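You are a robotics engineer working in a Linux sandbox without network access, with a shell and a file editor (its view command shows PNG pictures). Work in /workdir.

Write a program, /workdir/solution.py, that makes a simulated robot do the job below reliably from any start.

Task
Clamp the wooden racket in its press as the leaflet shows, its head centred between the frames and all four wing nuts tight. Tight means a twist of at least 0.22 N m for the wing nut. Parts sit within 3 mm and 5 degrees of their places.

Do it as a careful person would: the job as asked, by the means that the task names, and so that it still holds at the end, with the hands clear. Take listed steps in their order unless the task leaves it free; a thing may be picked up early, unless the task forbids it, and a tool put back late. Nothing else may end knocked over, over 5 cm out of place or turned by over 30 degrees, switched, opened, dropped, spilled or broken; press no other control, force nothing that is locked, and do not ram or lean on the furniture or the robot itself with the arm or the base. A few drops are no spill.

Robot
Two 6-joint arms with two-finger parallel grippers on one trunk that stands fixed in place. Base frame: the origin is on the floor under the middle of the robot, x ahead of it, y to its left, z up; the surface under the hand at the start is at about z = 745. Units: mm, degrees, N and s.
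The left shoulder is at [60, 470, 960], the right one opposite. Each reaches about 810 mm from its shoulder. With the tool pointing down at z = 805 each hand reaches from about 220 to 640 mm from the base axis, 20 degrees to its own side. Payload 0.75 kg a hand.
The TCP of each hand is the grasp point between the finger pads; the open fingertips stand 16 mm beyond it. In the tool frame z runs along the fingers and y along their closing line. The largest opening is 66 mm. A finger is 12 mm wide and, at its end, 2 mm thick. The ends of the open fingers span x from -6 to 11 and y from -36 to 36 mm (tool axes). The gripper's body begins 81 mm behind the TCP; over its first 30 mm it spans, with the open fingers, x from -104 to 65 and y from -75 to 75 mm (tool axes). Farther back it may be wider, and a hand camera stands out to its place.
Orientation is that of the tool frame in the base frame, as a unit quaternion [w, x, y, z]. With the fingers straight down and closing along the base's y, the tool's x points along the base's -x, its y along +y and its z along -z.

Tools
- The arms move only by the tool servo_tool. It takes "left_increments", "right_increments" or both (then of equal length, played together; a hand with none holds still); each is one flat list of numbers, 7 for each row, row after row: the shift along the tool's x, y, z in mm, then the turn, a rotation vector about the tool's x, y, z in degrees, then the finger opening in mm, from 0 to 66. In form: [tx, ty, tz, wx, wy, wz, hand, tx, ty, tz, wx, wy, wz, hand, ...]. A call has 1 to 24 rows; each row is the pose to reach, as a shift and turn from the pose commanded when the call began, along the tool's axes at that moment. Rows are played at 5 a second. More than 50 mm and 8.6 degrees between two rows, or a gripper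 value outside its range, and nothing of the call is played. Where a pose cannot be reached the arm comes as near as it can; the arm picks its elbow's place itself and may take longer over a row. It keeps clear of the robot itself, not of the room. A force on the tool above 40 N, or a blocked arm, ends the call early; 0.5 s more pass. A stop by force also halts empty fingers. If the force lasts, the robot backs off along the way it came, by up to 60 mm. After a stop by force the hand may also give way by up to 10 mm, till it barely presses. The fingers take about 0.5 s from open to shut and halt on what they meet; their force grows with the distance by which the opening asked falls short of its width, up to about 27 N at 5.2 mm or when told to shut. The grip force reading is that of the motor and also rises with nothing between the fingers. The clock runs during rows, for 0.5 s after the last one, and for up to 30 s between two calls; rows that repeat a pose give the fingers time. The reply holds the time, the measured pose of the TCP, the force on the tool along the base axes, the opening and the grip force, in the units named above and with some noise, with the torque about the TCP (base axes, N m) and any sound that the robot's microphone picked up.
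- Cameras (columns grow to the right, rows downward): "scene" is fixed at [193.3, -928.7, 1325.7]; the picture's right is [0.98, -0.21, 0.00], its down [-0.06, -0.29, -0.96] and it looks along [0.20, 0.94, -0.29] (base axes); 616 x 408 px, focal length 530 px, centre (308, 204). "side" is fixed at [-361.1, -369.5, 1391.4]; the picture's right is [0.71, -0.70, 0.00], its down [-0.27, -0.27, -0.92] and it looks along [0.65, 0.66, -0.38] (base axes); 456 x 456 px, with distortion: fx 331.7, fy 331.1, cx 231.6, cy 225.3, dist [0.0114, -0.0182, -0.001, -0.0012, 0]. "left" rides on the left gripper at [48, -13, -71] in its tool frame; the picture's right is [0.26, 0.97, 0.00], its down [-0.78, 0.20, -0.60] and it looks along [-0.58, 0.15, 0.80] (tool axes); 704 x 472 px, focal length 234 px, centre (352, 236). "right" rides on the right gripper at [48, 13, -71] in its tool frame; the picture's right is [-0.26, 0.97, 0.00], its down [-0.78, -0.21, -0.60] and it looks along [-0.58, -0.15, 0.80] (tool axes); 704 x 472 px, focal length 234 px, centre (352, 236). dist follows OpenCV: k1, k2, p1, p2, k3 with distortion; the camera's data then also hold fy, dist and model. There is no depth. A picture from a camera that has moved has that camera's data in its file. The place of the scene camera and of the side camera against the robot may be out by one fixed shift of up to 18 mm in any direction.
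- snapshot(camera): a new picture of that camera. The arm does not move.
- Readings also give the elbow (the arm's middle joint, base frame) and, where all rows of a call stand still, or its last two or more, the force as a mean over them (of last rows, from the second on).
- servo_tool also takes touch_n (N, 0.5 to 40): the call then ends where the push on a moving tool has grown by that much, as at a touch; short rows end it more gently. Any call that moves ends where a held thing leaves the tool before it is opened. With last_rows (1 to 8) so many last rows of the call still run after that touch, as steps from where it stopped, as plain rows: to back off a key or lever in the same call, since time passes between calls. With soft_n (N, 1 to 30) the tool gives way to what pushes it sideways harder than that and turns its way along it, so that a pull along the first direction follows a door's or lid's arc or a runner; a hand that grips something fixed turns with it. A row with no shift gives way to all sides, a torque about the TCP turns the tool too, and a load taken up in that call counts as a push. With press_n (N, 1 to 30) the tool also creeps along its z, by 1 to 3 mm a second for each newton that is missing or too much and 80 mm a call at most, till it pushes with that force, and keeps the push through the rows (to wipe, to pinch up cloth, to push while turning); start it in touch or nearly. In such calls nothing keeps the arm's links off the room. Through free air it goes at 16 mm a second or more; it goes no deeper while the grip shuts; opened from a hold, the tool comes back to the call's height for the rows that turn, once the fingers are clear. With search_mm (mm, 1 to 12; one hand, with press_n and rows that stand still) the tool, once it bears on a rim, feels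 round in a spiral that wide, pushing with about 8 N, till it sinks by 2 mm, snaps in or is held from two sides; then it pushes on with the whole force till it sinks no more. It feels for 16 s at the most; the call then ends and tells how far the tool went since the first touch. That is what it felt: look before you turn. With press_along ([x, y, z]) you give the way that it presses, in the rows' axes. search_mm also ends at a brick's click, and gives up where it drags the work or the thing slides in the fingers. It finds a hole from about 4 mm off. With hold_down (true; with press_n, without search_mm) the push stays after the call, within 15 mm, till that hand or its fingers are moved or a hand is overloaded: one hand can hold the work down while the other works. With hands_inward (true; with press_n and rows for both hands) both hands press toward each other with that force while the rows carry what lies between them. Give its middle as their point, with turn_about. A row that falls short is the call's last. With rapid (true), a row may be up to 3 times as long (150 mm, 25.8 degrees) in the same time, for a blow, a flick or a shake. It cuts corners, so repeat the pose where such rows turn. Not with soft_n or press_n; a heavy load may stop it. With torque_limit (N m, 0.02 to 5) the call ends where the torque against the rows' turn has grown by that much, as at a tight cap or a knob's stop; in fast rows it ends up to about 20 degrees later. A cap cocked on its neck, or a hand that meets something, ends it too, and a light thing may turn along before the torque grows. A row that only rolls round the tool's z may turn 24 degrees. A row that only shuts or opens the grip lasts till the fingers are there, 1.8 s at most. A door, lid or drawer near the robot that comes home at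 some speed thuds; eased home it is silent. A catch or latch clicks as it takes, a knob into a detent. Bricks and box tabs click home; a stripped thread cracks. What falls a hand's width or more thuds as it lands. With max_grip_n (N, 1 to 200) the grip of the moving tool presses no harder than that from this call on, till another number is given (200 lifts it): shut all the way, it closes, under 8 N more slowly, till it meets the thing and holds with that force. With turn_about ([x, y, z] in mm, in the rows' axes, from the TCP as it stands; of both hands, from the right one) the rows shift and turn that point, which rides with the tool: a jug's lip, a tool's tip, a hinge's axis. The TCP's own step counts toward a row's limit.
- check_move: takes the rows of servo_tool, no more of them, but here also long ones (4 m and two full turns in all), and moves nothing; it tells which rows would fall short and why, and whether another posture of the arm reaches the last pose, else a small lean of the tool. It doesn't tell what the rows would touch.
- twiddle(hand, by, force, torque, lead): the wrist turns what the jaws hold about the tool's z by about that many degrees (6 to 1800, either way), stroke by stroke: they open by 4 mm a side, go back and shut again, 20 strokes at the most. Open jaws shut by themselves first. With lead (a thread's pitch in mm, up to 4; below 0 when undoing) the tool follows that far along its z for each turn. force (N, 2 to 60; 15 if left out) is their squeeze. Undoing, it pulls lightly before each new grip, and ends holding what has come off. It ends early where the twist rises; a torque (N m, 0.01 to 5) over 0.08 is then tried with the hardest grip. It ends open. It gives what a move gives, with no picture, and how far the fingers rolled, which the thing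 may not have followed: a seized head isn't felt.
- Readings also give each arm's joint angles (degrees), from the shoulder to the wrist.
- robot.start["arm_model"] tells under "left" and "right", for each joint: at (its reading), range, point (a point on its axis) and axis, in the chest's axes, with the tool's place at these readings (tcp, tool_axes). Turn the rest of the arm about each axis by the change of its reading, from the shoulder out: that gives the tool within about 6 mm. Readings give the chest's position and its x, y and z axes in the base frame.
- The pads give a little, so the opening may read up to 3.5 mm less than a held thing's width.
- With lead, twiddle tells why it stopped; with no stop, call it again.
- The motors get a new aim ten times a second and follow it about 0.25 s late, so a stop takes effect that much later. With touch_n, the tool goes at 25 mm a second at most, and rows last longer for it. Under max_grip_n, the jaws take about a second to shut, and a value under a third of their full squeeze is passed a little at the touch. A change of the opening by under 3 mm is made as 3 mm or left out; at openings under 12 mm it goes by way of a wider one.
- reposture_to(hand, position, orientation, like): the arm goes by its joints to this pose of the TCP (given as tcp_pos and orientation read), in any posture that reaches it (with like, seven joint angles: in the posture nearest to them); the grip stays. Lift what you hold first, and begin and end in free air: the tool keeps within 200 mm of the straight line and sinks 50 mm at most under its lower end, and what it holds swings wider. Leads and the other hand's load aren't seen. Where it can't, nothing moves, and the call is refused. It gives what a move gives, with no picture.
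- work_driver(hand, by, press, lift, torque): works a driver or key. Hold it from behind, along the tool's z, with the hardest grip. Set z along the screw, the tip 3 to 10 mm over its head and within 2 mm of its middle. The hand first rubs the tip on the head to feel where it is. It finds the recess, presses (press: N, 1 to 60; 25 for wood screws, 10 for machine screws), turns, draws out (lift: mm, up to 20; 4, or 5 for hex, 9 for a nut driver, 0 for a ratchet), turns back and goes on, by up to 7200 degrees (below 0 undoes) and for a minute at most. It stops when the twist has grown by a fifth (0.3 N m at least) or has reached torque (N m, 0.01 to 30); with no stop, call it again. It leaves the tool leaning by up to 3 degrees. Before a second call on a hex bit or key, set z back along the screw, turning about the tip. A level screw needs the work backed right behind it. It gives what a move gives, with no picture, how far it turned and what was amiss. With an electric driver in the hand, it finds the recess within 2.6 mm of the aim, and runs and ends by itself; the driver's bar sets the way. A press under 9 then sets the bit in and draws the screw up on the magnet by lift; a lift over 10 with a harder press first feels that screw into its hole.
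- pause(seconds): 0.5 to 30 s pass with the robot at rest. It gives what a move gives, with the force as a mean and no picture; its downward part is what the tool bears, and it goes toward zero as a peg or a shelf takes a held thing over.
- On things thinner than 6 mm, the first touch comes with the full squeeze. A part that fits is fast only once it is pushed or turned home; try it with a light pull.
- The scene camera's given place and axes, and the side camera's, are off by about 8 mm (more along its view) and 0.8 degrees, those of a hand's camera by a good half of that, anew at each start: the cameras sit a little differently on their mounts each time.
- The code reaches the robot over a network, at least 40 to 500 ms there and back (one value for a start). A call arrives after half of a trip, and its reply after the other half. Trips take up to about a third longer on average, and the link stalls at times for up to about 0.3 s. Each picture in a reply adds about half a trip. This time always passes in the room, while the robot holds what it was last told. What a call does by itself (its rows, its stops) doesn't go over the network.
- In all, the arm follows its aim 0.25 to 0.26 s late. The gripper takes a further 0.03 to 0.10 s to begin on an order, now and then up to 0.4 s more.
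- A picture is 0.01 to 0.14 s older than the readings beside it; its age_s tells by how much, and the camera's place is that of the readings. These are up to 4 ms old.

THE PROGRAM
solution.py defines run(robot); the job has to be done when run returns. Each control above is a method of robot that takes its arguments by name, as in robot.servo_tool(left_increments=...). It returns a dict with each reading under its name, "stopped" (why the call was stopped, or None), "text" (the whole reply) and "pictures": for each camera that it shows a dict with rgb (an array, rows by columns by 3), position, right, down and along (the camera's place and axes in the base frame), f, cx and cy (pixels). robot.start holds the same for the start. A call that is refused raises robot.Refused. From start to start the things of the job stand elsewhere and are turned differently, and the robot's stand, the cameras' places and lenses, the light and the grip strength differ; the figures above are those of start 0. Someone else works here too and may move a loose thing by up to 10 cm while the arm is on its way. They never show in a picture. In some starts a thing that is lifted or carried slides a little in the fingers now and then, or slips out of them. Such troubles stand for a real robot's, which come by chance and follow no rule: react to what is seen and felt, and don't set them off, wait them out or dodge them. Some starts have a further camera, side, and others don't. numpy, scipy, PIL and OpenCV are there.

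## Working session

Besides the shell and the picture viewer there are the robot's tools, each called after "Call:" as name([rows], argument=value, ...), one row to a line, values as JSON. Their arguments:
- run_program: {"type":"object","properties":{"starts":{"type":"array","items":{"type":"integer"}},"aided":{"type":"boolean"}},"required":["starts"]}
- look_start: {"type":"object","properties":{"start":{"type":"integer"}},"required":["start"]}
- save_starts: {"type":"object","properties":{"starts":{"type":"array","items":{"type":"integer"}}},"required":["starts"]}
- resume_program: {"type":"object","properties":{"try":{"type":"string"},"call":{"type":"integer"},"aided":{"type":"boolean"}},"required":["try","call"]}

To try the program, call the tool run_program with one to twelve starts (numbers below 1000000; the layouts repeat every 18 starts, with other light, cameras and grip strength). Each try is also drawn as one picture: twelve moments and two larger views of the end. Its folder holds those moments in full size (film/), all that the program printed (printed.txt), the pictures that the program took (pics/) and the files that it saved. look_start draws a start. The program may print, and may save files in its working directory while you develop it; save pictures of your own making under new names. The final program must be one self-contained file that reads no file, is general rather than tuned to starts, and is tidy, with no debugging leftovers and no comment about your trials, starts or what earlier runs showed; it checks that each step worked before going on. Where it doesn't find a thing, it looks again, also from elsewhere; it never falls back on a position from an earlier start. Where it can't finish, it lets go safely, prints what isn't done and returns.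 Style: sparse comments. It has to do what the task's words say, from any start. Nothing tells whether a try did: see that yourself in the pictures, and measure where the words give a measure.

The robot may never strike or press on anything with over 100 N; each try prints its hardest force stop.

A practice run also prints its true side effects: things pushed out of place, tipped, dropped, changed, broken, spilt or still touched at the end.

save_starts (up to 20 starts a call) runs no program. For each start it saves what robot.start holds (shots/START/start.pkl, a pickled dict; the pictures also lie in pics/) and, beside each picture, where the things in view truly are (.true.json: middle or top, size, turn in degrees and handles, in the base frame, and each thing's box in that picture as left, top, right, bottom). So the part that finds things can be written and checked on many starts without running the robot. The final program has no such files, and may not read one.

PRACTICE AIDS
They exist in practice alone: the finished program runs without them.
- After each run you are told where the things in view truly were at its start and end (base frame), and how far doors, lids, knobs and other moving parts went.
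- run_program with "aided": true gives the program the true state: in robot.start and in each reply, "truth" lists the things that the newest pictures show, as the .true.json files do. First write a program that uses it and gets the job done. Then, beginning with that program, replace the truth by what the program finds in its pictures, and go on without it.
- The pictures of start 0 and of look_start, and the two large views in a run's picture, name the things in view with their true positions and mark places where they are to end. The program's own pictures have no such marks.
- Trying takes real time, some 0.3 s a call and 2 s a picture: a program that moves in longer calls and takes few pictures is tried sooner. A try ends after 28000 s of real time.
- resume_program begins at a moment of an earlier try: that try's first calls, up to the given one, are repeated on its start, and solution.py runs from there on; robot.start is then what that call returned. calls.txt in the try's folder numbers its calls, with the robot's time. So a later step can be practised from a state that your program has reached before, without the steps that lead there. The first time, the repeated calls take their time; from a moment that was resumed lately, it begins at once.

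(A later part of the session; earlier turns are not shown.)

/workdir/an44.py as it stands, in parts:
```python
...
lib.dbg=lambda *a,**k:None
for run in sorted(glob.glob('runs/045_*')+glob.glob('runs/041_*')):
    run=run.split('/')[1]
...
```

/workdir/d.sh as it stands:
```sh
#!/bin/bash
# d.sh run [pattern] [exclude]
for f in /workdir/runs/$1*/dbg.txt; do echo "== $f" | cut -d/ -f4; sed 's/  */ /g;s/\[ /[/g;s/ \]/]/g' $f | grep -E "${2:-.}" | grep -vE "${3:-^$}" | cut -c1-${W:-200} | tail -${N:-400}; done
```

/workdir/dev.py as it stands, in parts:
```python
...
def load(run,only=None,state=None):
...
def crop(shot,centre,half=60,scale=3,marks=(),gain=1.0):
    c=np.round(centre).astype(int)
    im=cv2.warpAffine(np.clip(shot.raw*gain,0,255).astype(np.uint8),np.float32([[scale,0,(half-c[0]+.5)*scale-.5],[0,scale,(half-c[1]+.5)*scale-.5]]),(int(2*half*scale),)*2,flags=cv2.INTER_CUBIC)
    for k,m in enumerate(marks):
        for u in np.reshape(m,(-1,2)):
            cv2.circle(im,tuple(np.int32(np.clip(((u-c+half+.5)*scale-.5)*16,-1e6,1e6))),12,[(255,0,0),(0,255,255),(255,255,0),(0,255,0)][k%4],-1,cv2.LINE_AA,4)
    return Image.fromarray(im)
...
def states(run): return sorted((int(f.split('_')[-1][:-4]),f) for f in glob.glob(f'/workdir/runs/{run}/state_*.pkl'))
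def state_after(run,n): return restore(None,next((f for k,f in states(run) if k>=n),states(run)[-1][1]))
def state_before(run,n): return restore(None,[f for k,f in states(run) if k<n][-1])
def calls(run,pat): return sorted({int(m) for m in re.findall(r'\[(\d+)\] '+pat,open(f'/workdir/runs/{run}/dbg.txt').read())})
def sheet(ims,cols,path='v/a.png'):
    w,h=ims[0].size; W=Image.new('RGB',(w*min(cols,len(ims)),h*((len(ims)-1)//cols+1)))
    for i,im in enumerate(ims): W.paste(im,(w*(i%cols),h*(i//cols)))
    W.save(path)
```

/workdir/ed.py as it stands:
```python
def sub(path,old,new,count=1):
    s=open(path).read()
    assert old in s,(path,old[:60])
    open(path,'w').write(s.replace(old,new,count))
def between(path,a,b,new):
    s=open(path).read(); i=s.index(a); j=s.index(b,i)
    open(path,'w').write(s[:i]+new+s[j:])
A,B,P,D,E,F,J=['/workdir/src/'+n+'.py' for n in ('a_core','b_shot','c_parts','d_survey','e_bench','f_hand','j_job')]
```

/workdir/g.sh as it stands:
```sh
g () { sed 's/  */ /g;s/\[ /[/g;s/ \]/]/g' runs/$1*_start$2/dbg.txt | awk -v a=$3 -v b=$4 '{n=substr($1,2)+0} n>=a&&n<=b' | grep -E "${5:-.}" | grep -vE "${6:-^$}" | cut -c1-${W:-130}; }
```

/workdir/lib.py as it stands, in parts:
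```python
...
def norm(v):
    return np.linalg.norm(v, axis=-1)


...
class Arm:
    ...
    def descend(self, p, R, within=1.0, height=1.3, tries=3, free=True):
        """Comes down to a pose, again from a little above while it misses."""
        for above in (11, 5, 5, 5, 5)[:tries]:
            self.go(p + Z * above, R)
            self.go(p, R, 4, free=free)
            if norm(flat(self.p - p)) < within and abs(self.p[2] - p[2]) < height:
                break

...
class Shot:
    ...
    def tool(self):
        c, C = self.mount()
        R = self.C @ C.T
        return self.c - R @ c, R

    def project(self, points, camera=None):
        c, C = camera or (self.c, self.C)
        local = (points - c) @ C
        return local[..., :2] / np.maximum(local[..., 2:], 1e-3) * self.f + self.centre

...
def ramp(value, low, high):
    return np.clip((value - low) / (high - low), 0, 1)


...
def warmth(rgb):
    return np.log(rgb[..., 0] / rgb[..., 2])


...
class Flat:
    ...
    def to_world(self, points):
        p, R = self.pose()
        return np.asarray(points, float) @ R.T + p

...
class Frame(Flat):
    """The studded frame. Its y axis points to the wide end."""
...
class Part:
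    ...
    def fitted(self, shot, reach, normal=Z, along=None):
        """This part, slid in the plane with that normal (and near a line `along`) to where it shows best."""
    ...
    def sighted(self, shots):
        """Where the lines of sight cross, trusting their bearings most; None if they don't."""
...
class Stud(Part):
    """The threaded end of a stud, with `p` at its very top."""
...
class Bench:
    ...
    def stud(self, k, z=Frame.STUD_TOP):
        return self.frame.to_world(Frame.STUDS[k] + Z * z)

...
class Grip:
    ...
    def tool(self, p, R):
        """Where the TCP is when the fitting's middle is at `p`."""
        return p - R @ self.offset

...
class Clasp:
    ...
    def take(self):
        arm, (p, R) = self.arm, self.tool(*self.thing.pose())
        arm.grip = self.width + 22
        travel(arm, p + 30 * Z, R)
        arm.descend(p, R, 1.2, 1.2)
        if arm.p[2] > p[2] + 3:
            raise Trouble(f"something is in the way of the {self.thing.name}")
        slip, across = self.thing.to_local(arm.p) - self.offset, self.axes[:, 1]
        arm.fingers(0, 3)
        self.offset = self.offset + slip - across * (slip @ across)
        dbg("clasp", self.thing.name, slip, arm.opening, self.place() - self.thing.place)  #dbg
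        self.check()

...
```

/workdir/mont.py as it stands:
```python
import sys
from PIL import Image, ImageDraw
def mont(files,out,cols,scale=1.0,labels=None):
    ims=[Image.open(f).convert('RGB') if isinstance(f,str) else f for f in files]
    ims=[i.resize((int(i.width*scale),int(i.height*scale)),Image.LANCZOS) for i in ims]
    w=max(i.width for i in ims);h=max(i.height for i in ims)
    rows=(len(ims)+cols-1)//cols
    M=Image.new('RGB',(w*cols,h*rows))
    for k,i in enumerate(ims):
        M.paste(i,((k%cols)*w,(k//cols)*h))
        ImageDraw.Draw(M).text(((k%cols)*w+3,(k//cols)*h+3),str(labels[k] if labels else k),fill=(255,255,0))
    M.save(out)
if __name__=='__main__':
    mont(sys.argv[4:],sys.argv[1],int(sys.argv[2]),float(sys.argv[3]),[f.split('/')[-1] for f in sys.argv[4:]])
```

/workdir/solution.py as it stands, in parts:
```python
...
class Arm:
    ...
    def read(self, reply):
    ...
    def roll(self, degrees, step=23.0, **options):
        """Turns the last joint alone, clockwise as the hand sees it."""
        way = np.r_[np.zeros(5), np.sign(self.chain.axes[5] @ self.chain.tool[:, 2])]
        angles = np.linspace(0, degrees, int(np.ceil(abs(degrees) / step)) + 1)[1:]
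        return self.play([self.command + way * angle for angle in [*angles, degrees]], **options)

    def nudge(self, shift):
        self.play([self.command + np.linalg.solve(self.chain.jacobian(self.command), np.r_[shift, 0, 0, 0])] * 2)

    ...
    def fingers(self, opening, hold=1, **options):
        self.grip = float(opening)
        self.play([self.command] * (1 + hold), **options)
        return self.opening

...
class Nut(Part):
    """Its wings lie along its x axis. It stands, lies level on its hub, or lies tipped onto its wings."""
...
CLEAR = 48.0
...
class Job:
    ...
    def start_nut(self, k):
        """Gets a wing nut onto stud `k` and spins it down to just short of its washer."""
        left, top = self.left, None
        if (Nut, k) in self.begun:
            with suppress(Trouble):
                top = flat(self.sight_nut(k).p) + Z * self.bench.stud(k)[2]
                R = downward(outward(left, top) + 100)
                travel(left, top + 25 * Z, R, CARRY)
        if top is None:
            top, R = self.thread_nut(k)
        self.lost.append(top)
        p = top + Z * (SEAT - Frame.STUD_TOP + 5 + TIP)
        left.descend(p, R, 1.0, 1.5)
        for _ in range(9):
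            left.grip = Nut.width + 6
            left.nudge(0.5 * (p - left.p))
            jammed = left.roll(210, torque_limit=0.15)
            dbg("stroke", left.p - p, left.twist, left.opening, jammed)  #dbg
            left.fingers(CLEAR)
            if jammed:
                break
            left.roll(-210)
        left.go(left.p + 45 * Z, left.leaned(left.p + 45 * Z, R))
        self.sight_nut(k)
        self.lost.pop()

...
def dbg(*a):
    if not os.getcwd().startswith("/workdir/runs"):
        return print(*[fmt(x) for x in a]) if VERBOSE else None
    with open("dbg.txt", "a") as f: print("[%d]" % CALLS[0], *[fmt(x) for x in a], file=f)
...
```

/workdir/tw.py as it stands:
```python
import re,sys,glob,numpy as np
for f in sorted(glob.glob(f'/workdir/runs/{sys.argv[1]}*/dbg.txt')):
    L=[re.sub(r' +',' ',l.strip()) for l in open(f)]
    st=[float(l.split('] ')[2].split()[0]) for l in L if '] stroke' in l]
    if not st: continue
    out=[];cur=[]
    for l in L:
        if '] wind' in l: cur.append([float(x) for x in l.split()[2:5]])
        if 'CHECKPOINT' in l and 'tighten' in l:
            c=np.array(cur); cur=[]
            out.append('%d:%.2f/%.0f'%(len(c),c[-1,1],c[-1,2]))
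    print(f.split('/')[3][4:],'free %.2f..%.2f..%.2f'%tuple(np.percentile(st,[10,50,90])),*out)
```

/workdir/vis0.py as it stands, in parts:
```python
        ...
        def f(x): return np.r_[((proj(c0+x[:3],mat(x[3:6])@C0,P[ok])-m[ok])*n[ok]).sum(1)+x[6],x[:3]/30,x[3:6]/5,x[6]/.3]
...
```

```bash
cd /workdir && cat > an45.py <<'E'
from dev import *
for run,a,b in (('045_start121',302,310),('041_start38',275,283),('041_start38',295,303),('045_start121',322,330)):
    log=pickle.load(open(f'runs/{run}/log.pkl','rb'))
    print(run)
    for e in log:
        if e['kind']=='call' and a<=e['n']<=b: print(e['n'],e['side'],e['p'].round(1),e['rows'],np.round(e['reply']['left_force'],1),e['reply']['left_opening'],e.get('miss',np.zeros(6))[:3].round(1))
E
python3 an45.py; for r in 041 045; do ./d.sh $r 'clasp racket' | grep -v == | awk '{print $6}' | tr -d ']' | tr '\n' ' '; done
```

```text
045_start121
302 left [476.8  72.7 860.3] 13 [-5.8  5.7 -0.8] 28.7 [0. 0. 0.]
303 left [476.   73.2 802.5] 6 [ 0.6 -0.8  1.1] 28.7 [-0.9  1.   0.4]
304 left [476.3  73.  783.4] 5 [-0.3  0.8  1.8] 28.7 [-0.5  1.2  0.1]
305 left [478.2  70.5 774. ] 7 [-2.7  2.5  1. ] 28.7 [ 1.5 -1.8  2. ]
306 left [476.5  72.2 776.7] 5 [ 6.  -6.  -1.8] 28.7 [-0.3  0.2 -0.4]
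307 left [475.7  72.8 770.1] 6 [-3.9  3.4  1.9] 28.7 [-1.   0.9 -2.1]
308 left [476.9  71.7 774.6] 5 [ 2.9 -2.9 -2.7] 28.7 [ 0.1 -0.5 -2.5]
309 left [477.6  71.1 775.7] 5 [ 5.5 -5.6 -2.5] 28.7 [ 0.3 -0.3  0.4]
310 left [479.   69.9 837.1] 6 [ 1.1  0.6 -2.6] 28.7 [ 1.4 -1.3 -0.8]
041_start38
275 left [512.1  95.9 860.9] 13 [-6.9  5.7 -0.8] 29.1 [0. 0. 0.]
276 left [512.6  95.5 803.7] 6 [ 0.6 -0.4  2.2] 29.1 [ 0.7 -0.5  1.4]
277 left [511.5  95.9 782.4] 5 [-1.6  2.   1.9] 29.1 [-0.6  0.  -1.1]
278 left [512.6  95.5 769.7] 7 [ 2.7 -2.8  0.9] 29.1 [ 0.6 -0.6 -2.9]
279 left [512.1  96.2 776.2] 5 [ 4.  -2.6 -2.4] 29.1 [ 0.   0.3 -1.1]
280 left [513.4  94.4 778. ] 5 [ 7.4 -5.6 -1.2] 29.1 [ 0.5 -0.1  0.3]
281 left [509.4  97.6 775.1] 5 [-6.4  4.8  1.7] 29.1 [-1.9  1.1 -1.3]
282 left [514.3  94.8 775.9] 6 [-2.3  0.5  0.8] 29.1 [ 2.8 -1.   3.7]
283 left [515.6  93.7 842.4] 6 [ 4.4 -3.  -2.4] 29.1 [ 1.3 -1.1  4.4]
041_start38
295 left [511.7  96.  861.5] 13 [-7.2  5.  -0.1] 29.1 [0. 0. 0.]
296 left [511.3  96.  801.2] 6 [-0.2 -0.6  0.6] 29.1 [-0.7  0.1 -1.1]
297 left [514.1  96.1 783.6] 5 [-5.3  4.4  0.7] 29.1 [2.  0.1 0.4]
298 left [511.3  96.2 770.9] 7 [ 3.  -2.   0.4] 29.1 [-0.7  0.1 -1.4]
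299 left [512.6  95.  777.3] 5 [ 1.9 -2.1 -1.9] 29.1 [ 0.1 -1.1  0. ]
300 left [513.4  94.8 774.1] 6 [ 1.3 -1.4  1.5] 29.1 [ 1.1 -1.6  1.7]
301 left [511.8  95.2 777.9] 5 [ 7.9 -6.6 -1.7] 29.1 [-0.6 -0.7  0.6]
302 left [512.3  96.2 769. ] 6 [ 1.6 -1.1  0.7] 29.1 [ 0.   0.3 -3.8]
303 left [511.3  97.1 768.6] 4 [-6.4  4.2  0.4] 6.5 [0. 0. 0.]
045_start121
322 left [476.6  72.4 860.4] 13 [-5.   4.9 -0.4] 28.7 [0. 0. 0.]
323 left [475.6  72.9 802.3] 6 [ 0.9 -0.8  0.8] 28.7 [-1.3  0.6  0.1]
324 left [478.2  71.  784.1] 5 [-2.9  2.2  1.8] 28.7 [ 1.4 -1.2  0.9]
325 left [477.6  71.3 773.7] 8 [-0.4  0.2  0.8] 28.7 [ 0.8 -0.8  1.3]
326 left [477.6  71.7 776.4] 5 [ 6.1 -5.2 -1. ] 28.7 [ 0.8 -0.8 -0.7]
327 left [478.9  71.4 777.5] 6 [ 6.4 -6.5 -1.5] 28.7 [ 2.2 -1.1  5.6]
328 left [477.2  72.1 777.3] 5 [ 6.2 -6.4 -1.5] 28.7 [ 0.4 -0.5  0.1]
329 left [475.   73.5 769. ] 6 [-1.4  0.9  0.6] 28.7 [-1.8  1.1 -3.3]
330 left [475.5  73.8 768.9] 4 [-5.7  5.1  2.6] 6.6 [0. 0. 0.]
 -0.34 0.54 0.2  -0.39 -3.34 -1.18  -0.66 0.56 -0.31 0.2 0.71 0.5  -0.24 -0.09 0.76 -0.06 -0.01  -0.32 0.02 0.76  -0.29 -0.53 -0.34  0.69 -0.41 0.56 0.12  0.21 -0.13 0.31 -1.16 0.74 -1.17  -0.55 1.48 0.99  -0.91 1.4 0.6 0.38 0.28 0.02  0.11 -0.13 0.26  1.32 0.06 -0.17 0.4  -0.16 0.17 -0.26  0.34 -0.23 1.44 -1.66 1.16 -0.29  -0.54 0.73  0.25 -0.03 0.23  0.78 0. 0.26 -3.18 0.41 0.08  -0.73 -0.29 2.24 -1.49  0.03 1.08 -0.2 0.79 -0.38  1.13 -0.41 -1.18 -2.05  -0.15 -1.15 0.13 0.42  -0.44 0.3 0.53 -3.55 1.13 -0.75 0.01  -0.45 0.39 1.02  -0.81 -1.91 -2.02 
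```

```bash
cd /workdir && . ./g.sh; W=150 g 045 123 190 236; echo; W=150 g 045 123 1000 1130 . 'wind' | head -40;  W=150 g 045 123 1000 1130 'wind' | awk 'NR%3==1' | head -50; python3 tw.py 045
```

```text
[191] held spacer 16.60 [0.79] [-0.13 0.01 -0.08]
[196] held spacer 16.60 [0.76] [0.06 0.25 0.]
[196] stud [-2.17 1.34 0.] 0.50
[196] stud [-2.93 5.69 0.] 0.43
[196] sighted [-2.09 1.42 -2.09] 7.26
[199] candidate Frame [516. 252. -0.31] 0.39
[199] candidate Frame [692. 556. -0.31] 0.31
[199] track Frame [515.58 250.1 -0.22] [-0.42 -1.9 0.08] 0.77 [0.12 0.1 0.09]
[203] held spacer 16.60 [0.85] [0.02 0.23 -0.02]
[203] stud [-3.6 4.93 0.] 0.22
[206] candidate Frame [512. 252. -0.22] 0.39
[206] candidate Frame [692. 556. -0.22] 0.32
[206] track Frame [515.36 249.97 -0.19] [3.36 -2.03 0.03] 0.77 [0.13 0.1 0.09]
[210] held spacer 16.60 [0.82] [0.03 0.23 -0.01]
[210] stud [-1.51 4.55 0.] 0.50
[210] stud [-1.3 0.66 0.] 0.51
[210] sighted [-1.24 0.77 -3.27] 8.40
[213] candidate Frame [512. 252. -0.19] 0.39
[213] candidate Frame [692. 556. -0.19] 0.32
[213] track Frame [515.54 249.93 -0.18] [3.54 -2.07 0.02] 0.77 [0.12 0.1 0.08]
[217] held spacer 16.60 [0.84] [0.07 0.14 0.03]
[217] stud [-2.23 4.51 0.] 0.39
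[217] stud [-1.4 0.71 0.] 0.47
[217] sighted [-1.37 0.77 -1.48] 4.72
[220] candidate Frame [512. 252. -0.18] 0.39
[220] candidate Frame [692. 556. -0.18] 0.31
[220] track Frame [515.45 250.08 -0.19] [3.45 -1.92 -0.01] 0.76 [0.12 0.1 0.09]
[224] held spacer 16.60 [0.85] [-0. 0.18 -0.02]
[224] stud [-5.66 1.87 0.] 0.24
[224] stud [-1.17 0.68 0.] 0.49
[224] sighted [-5.09 0.57 4.86] 6.06
[227] candidate Frame [516. 252. -0.19] 0.40
[227] candidate Frame [692. 556. -0.19] 0.31
[227] track Frame [515.56 249.92 -0.21] [-0.44 -2.08 -0.02] 0.78 [0.12 0.1 0.08]
[227] TROUBLE slip_on a stud does not show

[1090] TROUBLE tighten a wing nut does not get tight
[1096] wing nut [-0.56 0.57 0.] 0.55
[1096] wing nut [0.38 -0.28 0.] 0.45
[1096] sighted [0.09 1.05 -1.47] 0.35
[1127] CHECKPOINT 18 tighten clock 2007.40 cpu 77.33
[1001] wind 21.96 0.06 13.30 [599.53 471.87 800.9]
[1004] wind 12.75 0.06 13.30 [599.54 471.77 800.92]
[1015] wind 15.21 0.02 13.30 [599.45 471.64 799.4]
[1019] wind -158.15 0.04 13.30 [599.04 471.43 798.6]
[1029] wind 12.00 0.05 13.30 [599.25 471.54 800.]
[1040] wind 21.93 0.02 13.30 [598.72 471.66 798.69]
[1043] wind 13.02 0.03 13.30 [598.72 471.65 798.69]
[1058] wind 18.88 0.04 13.30 [599.03 471.64 798.99]
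[1062] wind -158.19 0.03 13.30 [599.03 471.45 798.62]
[1072] wind 12.02 0.02 13.30 [599.03 471.66 799.2]
[1083] wind 21.80 0.03 12.90 [598.83 471.58 800.12]
[1086] wind 12.99 0.07 12.90 [598.83 471.57 800.12]
[1102] wind 15.30 0.05 13.30 [598.92 471.74 795.09]
[1106] wind -42.01 0.16 12.90 [598.45 472.85 794.71]
[1109] wind -50.85 0.21 12.90 [598.35 473.14 795.]
[1112] wind -59.58 0.22 12.90 [598.85 473.05 794.71]
[1115] wind -68.73 0.27 12.90 [598.97 473.24 794.82]
[1118] wind -77.31 0.29 12.90 [599.17 473.34 794.81]
[1121] wind -85.89 0.32 12.90 [599.18 473.43 794.72]
[1124] wind -94.67 0.35 12.90 [599.18 473.54 794.72]
start102 free 0.01..0.05..0.09 35:0.37/14 36:0.39/13 19:0.33/14 32:0.42/14 7:0.56/14 6:0.54/14 7:0.49/14 7:0.48/13
start111 free 0.02..0.04..0.08 40:0.37/13 23:0.35/13 37:0.47/13 26:0.33/13 9:0.58/13 11:0.51/13 13:0.59/13 10:0.34/13
start114 free 0.01..0.04..0.09 26:0.34/13 56:0.34/13 26:0.34/13 23:0.39/14 12:0.42/14 13:0.55/14 10:0.44/13 9:0.38/13
start120 free 0.02..0.05..0.08 35:0.38/14 49:0.40/14 32:0.34/13 11:0.53/13 6:0.57/14 7:0.56/14 8:0.35/14 6:0.60/13
start121 free 0.01..0.04..0.08 31:0.35/14 34:0.37/14 26:0.37/13 24:0.40/13 6:0.59/13 7:0.50/13 8:0.49/14 8:0.40/14
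start123 free 0.02..0.06..0.08 73:0.35/13 36:0.35/13 28:0.40/13 24:0.33/13 7:0.57/14 6:0.54/13 7:0.60/13 10:0.59/20
start126 free 0.01..0.03..0.07 48:0.37/12 54:0.39/14 19:0.33/14 12:0.60/14 11:0.48/14 14:0.58/14 7:0.41/14 9:0.51/13
start130 free 0.00..0.05..0.08 34:0.36/13 24:0.41/13 26:0.39/13 26:0.39/13 6:0.58/13 6:0.55/13 7:0.57/13 7:0.44/13
start133 free 0.01..0.05..0.07 30:0.33/13 27:0.33/14 28:0.37/14 22:0.44/13 6:0.52/13 7:0.43/14 9:0.47/14 8:0.36/14
start147 free 0.01..0.05..0.08 30:0.38/14 61:0.36/14 37:0.37/14 25:0.34/13 7:0.48/13 13:0.55/13 14:0.48/14 10:0.36/13
start148 free 0.01..0.05..0.08 27:0.40/14 23:0.48/13 20:0.37/13 34:0.38/14 8:0.72/14 7:0.54/14 7:0.48/13 8:0.44/14
```

```bash
cd /workdir && cat > an46.py <<'E'
from dev import *
import lib
run='045_start123'
ns=[194,196,201,203,208,210,215,217,222,224]
job,shots=load(run+'/',only=range(190,226),state=state_before.__globals__['states'](run)[3][1])
b=job.bench
ims=[]
for n,s in shots.items():
    if n not in ns: continue
    k=int(np.argmin(norm(b.frame.to_world(Frame.STUDS)-s.c)))
    st=Stud(b.stud(k)); f=st.fitted(s,8)
    print(n,k,f.p-st.p,f.score)
    ims.append(crop(s,s.project(st.p),45,4,[s.project(st.p),s.project(f.p)]))
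sheet(ims,5)
E
python3 an46.py
```

```text
194 3 [-2.17  1.34  0.  ] 0.5009503960609436
196 3 [-2.93  5.69  0.  ] 0.4316507875919342
201 3 [-4.4   6.01  0.  ] 0.2218172252178192
203 3 [-1.94  1.27  0.  ] 0.4756448268890381
208 3 [-2.46  5.37  0.  ] 0.504410982131958
210 3 [-2.29  1.54  0.  ] 0.5082664489746094
215 3 [-2.99  5.47  0.  ] 0.3912726044654846
217 3 [-1.89  1.61  0.  ] 0.4596034288406372
222 3 [-6.52  2.95  0.  ] 0.2501736879348755
224 3 [-2.04  1.72  0.  ] 0.49916964769363403
```

View /workdir/v/a.png

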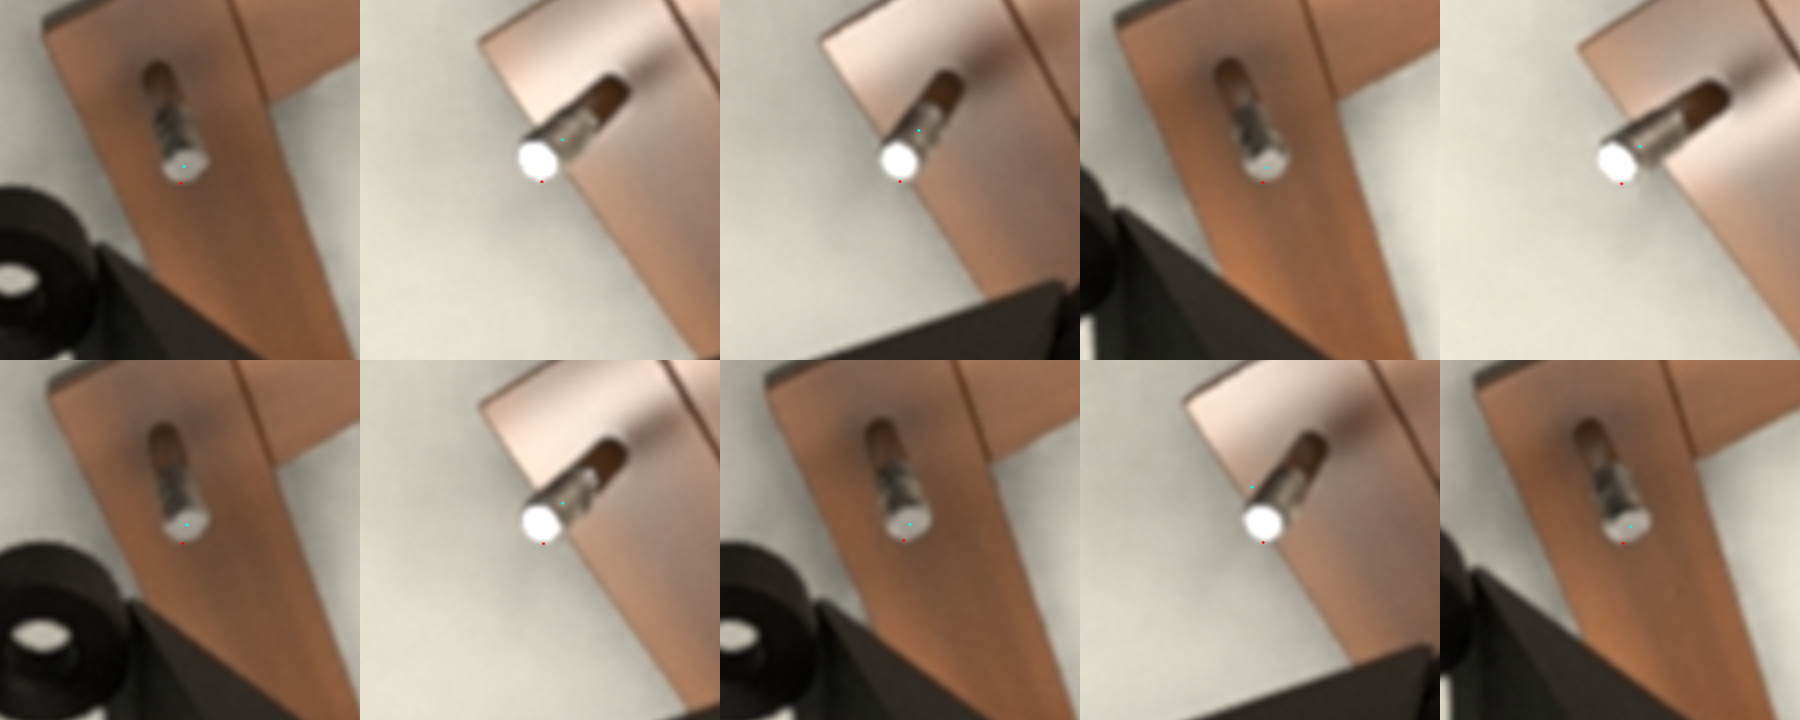

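```bash
cd /workdir && cat > an47.py <<'E'
from dev import *
import lib
lib.dbg=lambda *a,**k:None
data=[]
for run in sorted(glob.glob('runs/045_*')+glob.glob('runs/041_*')):
    run=run.split('/')[1]
    ns=calls(run,'stud ')
    job,shots=load(run+'/',only=set(ns)|{n-k for n in ns for k in (1,2,3,4)},state=states(run)[0][1])
    keys=sorted(shots)
    for n in ns:
        if n not in shots: continue
        pair=[shots[keys[keys.index(n)-1]],shots[n]]
        b=state_after(run,n).bench
        k=int(np.argmin(norm(b.frame.to_world(Frame.STUDS)-(pair[0].tool()[0]+pair[1].tool()[0])/2)))
        for s in pair: s.raw=None
        P=b.stud(k)
        small=[]
        for s in pair:
            s.rgb=s.rgb.astype(np.float16); s.clear=s.clear.astype(np.uint8); s.arm=None
        data.append((run,n,P,pair))
pickle.dump(data,open('/tmp/studs.pkl','wb')); print(len(data))
E
python3 an47.py; cat > an48.py <<'E'
from dev import *
import lib
out=[]
lib.dbg=lambda *a,**k:out.append(a)
data=pickle.load(open('/tmp/studs.pkl','rb'))
def old(rgb): return ramp(warmth(rgb), 0.55, 0.3) * (ramp(rgb.max(-1), 185, 130) + ramp(rgb.min(-1), 195, 225))
def rel(lo,hi,pc):
    def f(rgb):
        white=rgb.min(-1); ref=max(np.percentile(white,pc),165)
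        return ramp(warmth(rgb), 0.55, 0.3) * (ramp(rgb.max(-1), 185, 130) + ramp(white-min(ref,195), lo, hi))
    return f
V={'old':old,'rel90':rel(8,22,90),'rel75':rel(12,28,75)}
res={k:[] for k in V}
for run,n,P,pair in data:
    for s in pair: s.rgb=s.rgb.astype(np.float32); s.clear=s.clear.astype(np.float32)
    for k,f in V.items():
        Stud.likeness=staticmethod(f); out.clear()
        p=Stud(P).sighted(pair)
        m=[a[2] for a in out if a[0]=='sighted']
        res[k].append((p is None,m[0] if m else 99,min(a[2] for a in out if a[0]=='stud'),*( (p-P) if p is not None else [np.nan]*3)))
    for s in pair: s.rgb=None; s.clear=None
for k in V:
    r=np.array(res[k],float)
    print(k,len(r),'none',r[:,0].sum(),'misfit pct',np.percentile(r[:,1],[50,80,90,95]).round(2),'score',np.percentile(r[:,2],[2,10,50]).round(2),'z',np.nanpercentile(r[:,5],[2,10,50,90,98]).round(1))
    print([(d[0][4:],d[1]) for d,x in zip(data,r) if x[0]])
E
python3 an48.py
```

```text
213
old 213 none 6.0 misfit pct [0.21 0.67 1.31 2.02] score [0.27 0.35 0.48] z [-3.4 -2.3 -1.  -0.1  0.3]
[('start123', 196), ('start123', 203), ('start123', 210), ('start123', 217), ('start123', 224), ('start147', 686)]
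rel90 213 none 4.0 misfit pct [0.19 0.62 0.95 1.53] score [0.31 0.37 0.49] z [-3.4 -2.3 -1.  -0.1  0.4]
[('start123', 196), ('start123', 210), ('start123', 217), ('start147', 686)]
rel75 213 none 2.0 misfit pct [0.18 0.58 0.88 1.35] score [0.31 0.37 0.49] z [-3.4 -2.3 -1.  -0.1  0.4]
[('start123', 210), ('start147', 686)]
```

```bash
cd /workdir && cat > e15.py <<'E'
from ed import *
sub(P,'''        return ramp(warmth(rgb), 0.55, 0.3) * (ramp(rgb.max(-1), 185, 130) + ramp(rgb.min(-1), 195, 225))
''','''        glint = ramp(rgb.min(-1) - np.clip(np.percentile(rgb.min(-1), 75), 165, 195), 12, 28)
        return ramp(warmth(rgb), 0.55, 0.3) * (ramp(rgb.max(-1), 185, 130) + glint)
''')
sub(F,'''        arm.descend(p, R, 1.2, 1.2)
        if arm.p[2] > p[2] + 3:''','''        arm.descend(p, R, 1.2, 1.2)
        if arm.p[2] > p[2] + 3:
            arm.descend(p, R, 1.5, 2.5)
        if arm.p[2] > p[2] + 3:''')
E
python3 e15.py; rm /tmp/studs.pkl; . ./g.sh; ./d.sh 045 'TROUBLE|TEXT' | cut -c1-170; W=170 g 045 133 540 800 'close|shut|held|TROUBLE|restage|staged|onto' | head -50
```

```text
045_start102
045_start111
045_start114
045_start120
[156] TROUBLE slip_on something is in the way of the spacer
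045_start121
[309] TROUBLE fit_racket something is in the way of the racket
045_start123
[227] TROUBLE slip_on a stud does not show
[655] TEXT servo_tool stopped in row 4 (left hand): the held thing left the tool; the commanded pose is now the measured one
[1090] TROUBLE tighten a wing nut does not get tight
045_start126
045_start130
[259] TEXT servo_tool stopped in row 7 (left hand): the held thing left the tool; the commanded pose is now the measured one
[259] TROUBLE fit_racket the left arm was stopped: stopped in row 7 (left hand): the held thing left the tool; the commanded pose is now the measured one
045_start133
[555] TEXT servo_tool stopped in row 2 (left hand): the held thing left the tool; the commanded pose is now the measured one
[620] TEXT servo_tool stopped in row 15 (left hand): the held thing left the tool; the commanded pose is now the measured one
[620] TROUBLE start_nut the left arm was stopped: stopped in row 15 (left hand): the held thing left the tool; the commanded pose is now the measured one
[663] TROUBLE start_nut the wing nut is not in the fingers
[686] TEXT servo_tool stopped in row 5 (right hand): the held thing left the tool; the commanded pose is now the measured one
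[686] TROUBLE start_nut the right arm was stopped: stopped in row 5 (right hand): the held thing left the tool; the commanded pose is now the measured one
[793] TROUBLE start_nut the wing nut is not in the fingers
045_start147
[306] TEXT servo_tool stopped in row 6 (left hand): the force on the tool passed its limit at 41 N (the readings are from after the stop); the commanded pose is now the m
[306] TROUBLE fit_racket the left arm was stopped: stopped in row 6 (left hand): the force on the tool passed its limit at 41 N (the readings are from after the stop); th
045_start148
045_start153
[494] TROUBLE slip_on the washer has turned in the fingers
[727] TROUBLE slip_on no further washer was found
[847] TROUBLE slip_on no further washer was found
[965] TROUBLE slip_on no further washer was found
[993] TROUBLE slip_on no washer could be taken
[1003] TROUBLE slip_on no washer could be taken
[1012] TROUBLE slip_on no washer could be taken
[1021] TROUBLE slip_on no washer could be taken
[1030] TROUBLE slip_on no washer could be taken
[543] onto wing nut 0 0 [0.45 -0.1 2.3] [-0.17 -0.45 -6.42]
[545] held wing nut 13.30 [0.75 0.46 0.61 0.27 0.36 0.16 0.56 0.5 0.37 0.3] [0.09 -0.15 0.08]
[555] TEXT servo_tool stopped in row 2 (left hand): the held thing left the tool; the commanded pose is now the measured one
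[594] close wing nut [418.16 12.64 761.] [-0.85 0.95 0.] 90.00 0.60 grip left 66.00 -16
[616] shut [0.25 -0.45 1.26] 34.30
[618] held wing nut 34.30 [0.63 0.51 0.42 0.36 0.29 0.16 0.65 0.55 0.67 0.54] [0.96 0.25 0.4]
[618] restage wing nut [320. 15. 766.99] 19.99 54.00
[620] TEXT servo_tool stopped in row 15 (left hand): the held thing left the tool; the commanded pose is now the measured one
[620] TROUBLE start_nut the left arm was stopped: stopped in row 15 (left hand): the held thing left the tool; the commanded pose is now the measured one
[642] close wing nut [338.35 -44.25 764.] [-1.86 -0.94 4.08] 0.00 0.36 grip right 26.00 46
[646] close wing nut [340.06 -43.47 759.92] [1.71 0.78 -4.08] 115.00 0.73 grip right 0.00 0
[650] close wing nut [338.63 -43.86 764.] [-1.43 -0.39 4.08] 0.00 0.38 grip right 26.00 46
[660] shut [-0.35 2.22 0.62] 9.50
[663] TROUBLE start_nut the wing nut is not in the fingers
[677] close wing nut [445.2 -89.52 764.] [0.53 -0.43 0.] 0.00 0.76 grip right 4.00 0
[681] shut [-0.35 -0.47 -1.11] 13.30
[683] held wing nut 13.30 [0.74 0.43 0.6 0.2 0.3 0.15 0.42 0.55 0.24 0.32] [-0.96 0.05 -0.54]
[683] restage wing nut [320. 15. 765.2] 1.01 0.00
[686] TEXT servo_tool stopped in row 5 (right hand): the held thing left the tool; the commanded pose is now the measured one
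[686] TROUBLE start_nut the right arm was stopped: stopped in row 5 (right hand): the held thing left the tool; the commanded pose is now the measured one
[709] close wing nut [320.97 16.45 764.] [-0.37 1.43 0.] 0.00 0.52 grip left 252.00 0
[713] shut [0.79 0.18 -1.27] 13.30
[715] held wing nut 13.30 [0.72 0.44 0.56 0.24 0.28 0.17 0.51 0.44 0.32 0.28] [0.37 0. 0.21]
[721] held wing nut 13.30 [0.73 0.43 0.57 0.25 0.3 0.17 0.52 0.45 0.31 0.25] [0.37 -0.03 0.22]
[733] onto wing nut 1 0 [0.38 -0.36 3.43] [0.47 0.4 -6.67]
[735] held wing nut 13.30 [0.74 0.49 0.54 0.26 0.34 0.12 0.54 0.55 0.34 0.33] [0.13 -0.11 0.1]
[785] close wing nut [356.26 -47.64 761.] [0.98 1.19 0.] 90.00 0.54 grip right -138.00 -24
[790] shut [0.91 2.15 2.23] 30.60
[793] TROUBLE start_nut the wing nut is not in the fingers
```

```bash
cd /workdir && grep -h "torque grew" runs/045_start123/printed.txt | head -2; python3 - <<'E'
import pickle
log=pickle.load(open('/workdir/runs/045_start123/log.pkl','rb'))
print({e['reply']['stopped'] for e in log if e['kind']=='call'})
E
cat > e16.py <<'E'
from ed import *
sub(J,'''        for _ in range(9):
            left.grip = Nut.width + 6
            left.nudge(0.5 * (p - left.p))
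            jammed = left.roll(210, torque_limit=0.15)
            dbg("stroke", left.p - p, left.twist, left.opening, jammed)  #dbg
            left.fingers(CLEAR)
            if jammed:
                break
            left.roll(-210)
''','''        start = left.q[5]
        for _ in range(9):
            left.grip = Nut.width + 6
            left.nudge(0.5 * (p - left.p))
            stopped = left.roll(210, torque_limit=0.15)
            dbg("stroke", left.p - p, left.twist, left.opening, left.q[5] - start)  #dbg
            left.fingers(CLEAR)
            if stopped and "left the tool" not in stopped:
                break
            left.roll(left.q[5] - start)
''')
E
python3 e16.py; cat build.py; cp solution.py /tmp/sol_dbg.py; python3 build.py --final; python3 -m pyflakes solution.py 2>&1 | head; awk 'length>125' solution.py | wc -l; awk 'length>120' solution.py | wc -l; wc solution.py; grep -n "#" solution.py
```

```text
{None, 'stopped in row 3 (left hand): the torque grew by the amount asked; the commanded pose is now the measured one', 'stopped in row 17 (left hand): the torque grew by the amount asked; the commanded pose is now the measured one', 'stopped in row 7 (left hand): the torque grew by the amount asked; the commanded pose is now the measured one', 'stopped in row 4 (left hand): the torque grew by the amount asked; the commanded pose is now the measured one', 'stopped in row 4 (left hand): the held thing left the tool; the commanded pose is now the measured one', 'stopped in row 9 (left hand): the torque grew by the amount asked; the commanded pose is now the measured one'}
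import sys,glob,re
args=[a for a in sys.argv[1:] if not a.startswith('--')]
final='--final' in sys.argv
s=''.join(open(f).read() for f in sorted(glob.glob('/workdir/src/[a-z]_*.py')))
if final:
    s=''.join(l for l in s.splitlines(True) if not l.rstrip().endswith('#dbg'))
else:
    s+=open('/workdir/src/dbg.py').read()
open('/workdir/lib.py','w').write(s)
for a in args: s+='\n\n'+open(a).read()
if args or final or '--job' in sys.argv: open('/workdir/solution.py','w').write(s)
compile(s,'solution.py','exec')
python3.13: No module named pyflakes
14
23
  2248  13004 103919 solution.py
1175:# Blocks of the gripper: distance behind the fingertips, span along x, half width.
```

```bash
cd /workdir && cat > lint.py <<'E'
import ast,re,collections
src=open('solution.py').read(); tree=ast.parse(src)
for f in ast.walk(tree):
    if isinstance(f,ast.FunctionDef):
        st={n.id for n in ast.walk(f) if isinstance(n,ast.Name) and isinstance(n.ctx,ast.Store)}|{a.arg for a in f.args.args}
        ld={n.id for n in ast.walk(f) if isinstance(n,ast.Name) and isinstance(n.ctx,ast.Load)}
        u=st-ld-{'_','self','cls'}
        if u: print('local',f.name,f.lineno,u)
words=collections.Counter(re.findall(r'[A-Za-z_]\w*',src))
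for n in ast.walk(tree):
    if isinstance(n,(ast.FunctionDef,ast.ClassDef)) and words[n.name]<2: print('def',n.name)
    if isinstance(n,ast.Name) and isinstance(n.ctx,ast.Store) and words[n.id]<2: print('name',n.id)
    if isinstance(n,ast.alias) and words[(n.asname or n.name)]<2: print('import',n.name)
ld={n.attr for n in ast.walk(tree) if isinstance(n,ast.Attribute) and isinstance(n.ctx,ast.Load)}
print('attrs',{n.attr for n in ast.walk(tree) if isinstance(n,ast.Attribute) and isinstance(n.ctx,ast.Store)}-ld)
for i,l in enumerate(src.split('\n'),1):
    if len(l)>120: print(i,len(l),l.strip()[:200])
E
python3 lint.py
```

```text
local rim_edge 462 {'outside'}
local together 808 {'doubt'}
local sight 1120 {'arm'}
local play 212 {'before'}
local track 533 {'doubt'}
local confirmed 565 {'shot'}
local outline 612 {'eye'}
local check 1390 {'shot'}
local survey 1526 {'scores'}
local onto 1766 {'miss'}
def run
attrs set()
201 122 """Whether it can work at a pose, with some reach to `spare` and room to come from above and to turn the wrist."""
479 121 return np.concatenate([np.linspace(p, q, int(norm(p - q) / 4) + 2) for p, q in zip(corners, np.roll(corners, 1, 0))])
501 121 """A flat thing of known outline; `place` is its x, y and yaw, `tipped` its rise and tilt if it lies on something."""
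557 127 for spreads in [(0, 0, 0), (0.7, 0, 0), (2.2, 0, 0), (1.2, 0, 1.5), (1.2, 0, -1.5), (1.2, 1.1, 0), (1.2, -1.1, 0)]:
786 129 self.place, _ = refine(lambda place: self.misfit(shot, cone, place), self.place, (0.01, 0.01, 4), 2.0, 5, self.place)
951 128 canvas[..., 2] = cv2.dilate(canvas[..., 2], cv2.getStructuringElement(cv2.MORPH_ELLIPSE, (band, band))) - canvas[..., 2]
1015 131 attitudes = [np.eye(3)] + [rot(Z * yaw) @ rot(Y * tilt) for tilt, last in ((42, 360), (90, 180)) for yaw in range(0, last, 30)]
1044 128 attitudes = [rot(Z * yaw) @ rot(X * tilt) for tilt, last in ((0, 180), (90, 360), (115, 360)) for yaw in range(0, last, 20)]
1056 126 best = max((Nut(best.p, rot(Z * turn) @ best.R).fitted(shot, reach) for turn in turns), key=lambda nut: nut.score)
1260 121 part.score = np.mean([part.score] + others) - 0.1 * (not others) - 0.1 * (part.p[2] > TABLE + 30)
1265 124 on_rail = isinstance(part, Washer) and abs(self.board.to_local(part.p - part.depth() * Z)[2] - Board.RAIL) < 0.5
1411 122 gap, grip.opening = max((room(cloud, grip.p, grip.R, opening, grip.width) + (opening - grip.opening) / 8, opening)
1593 127 return sorted(listed(), key=lambda part: norm(part.p - self.left.shoulder) + 100 * (part.tilt > 10) - 100 * part.score)
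1664 127 laid = [type(part)(p - 1.2 * Z, rot(Z * (bearing(R @ grip.axes[:, 2]) + 90 + askew)) @ rot(X * part.lying))
1703 128 if stance(bench, Grip(left, kind(p), p[2] - 8, 0, lean), p, lean, outward(left, p), 75, spare) is not None]
1721 129 options = ((part, way) for way, some in ((plan, easy), (self.staging, easy), (self.freeing, parts)) for part in some)
1773 124 p = grip.tool(top + Z * half, R) + rot(Z * bearing(-R[:, 0])) @ [shift.real - grip.lean / 55, shift.imag, 0]
1946 128 shots = [view(left, middle - 35 * heading(yaw), yaw, 320, lean) for yaw in bench.frame.place[2] - np.array([0, 90])]
1976 125 """Looks how a thing has come down. Tells whether it lies at its `seat` on the frame; else sees it onto the table."""
1998 129 clasp = Clasp(self.left, racket, np.array([0, -distance, 5.35]), axes, 7.0, 4.2 + (distance > 180) * 0.8 - roll / 10)
2007 129 return self.shaft_clasp([(distance, place, abs(distance - 220) + 4 * max(45 - norm(flat(studs + Y * distance)).min(), 0))
2026 126 free = [shift for shift in self.shifts() if min(others.query(rails + shift * t)[0].min() for t in (0.3, 0.6, 1)) > 10]
2043 125 return self.shaft_clasp([(distance, np.r_[frame.to_world(Y * short)[:2], frame.place[2]], 0.8 * short - distance)
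```

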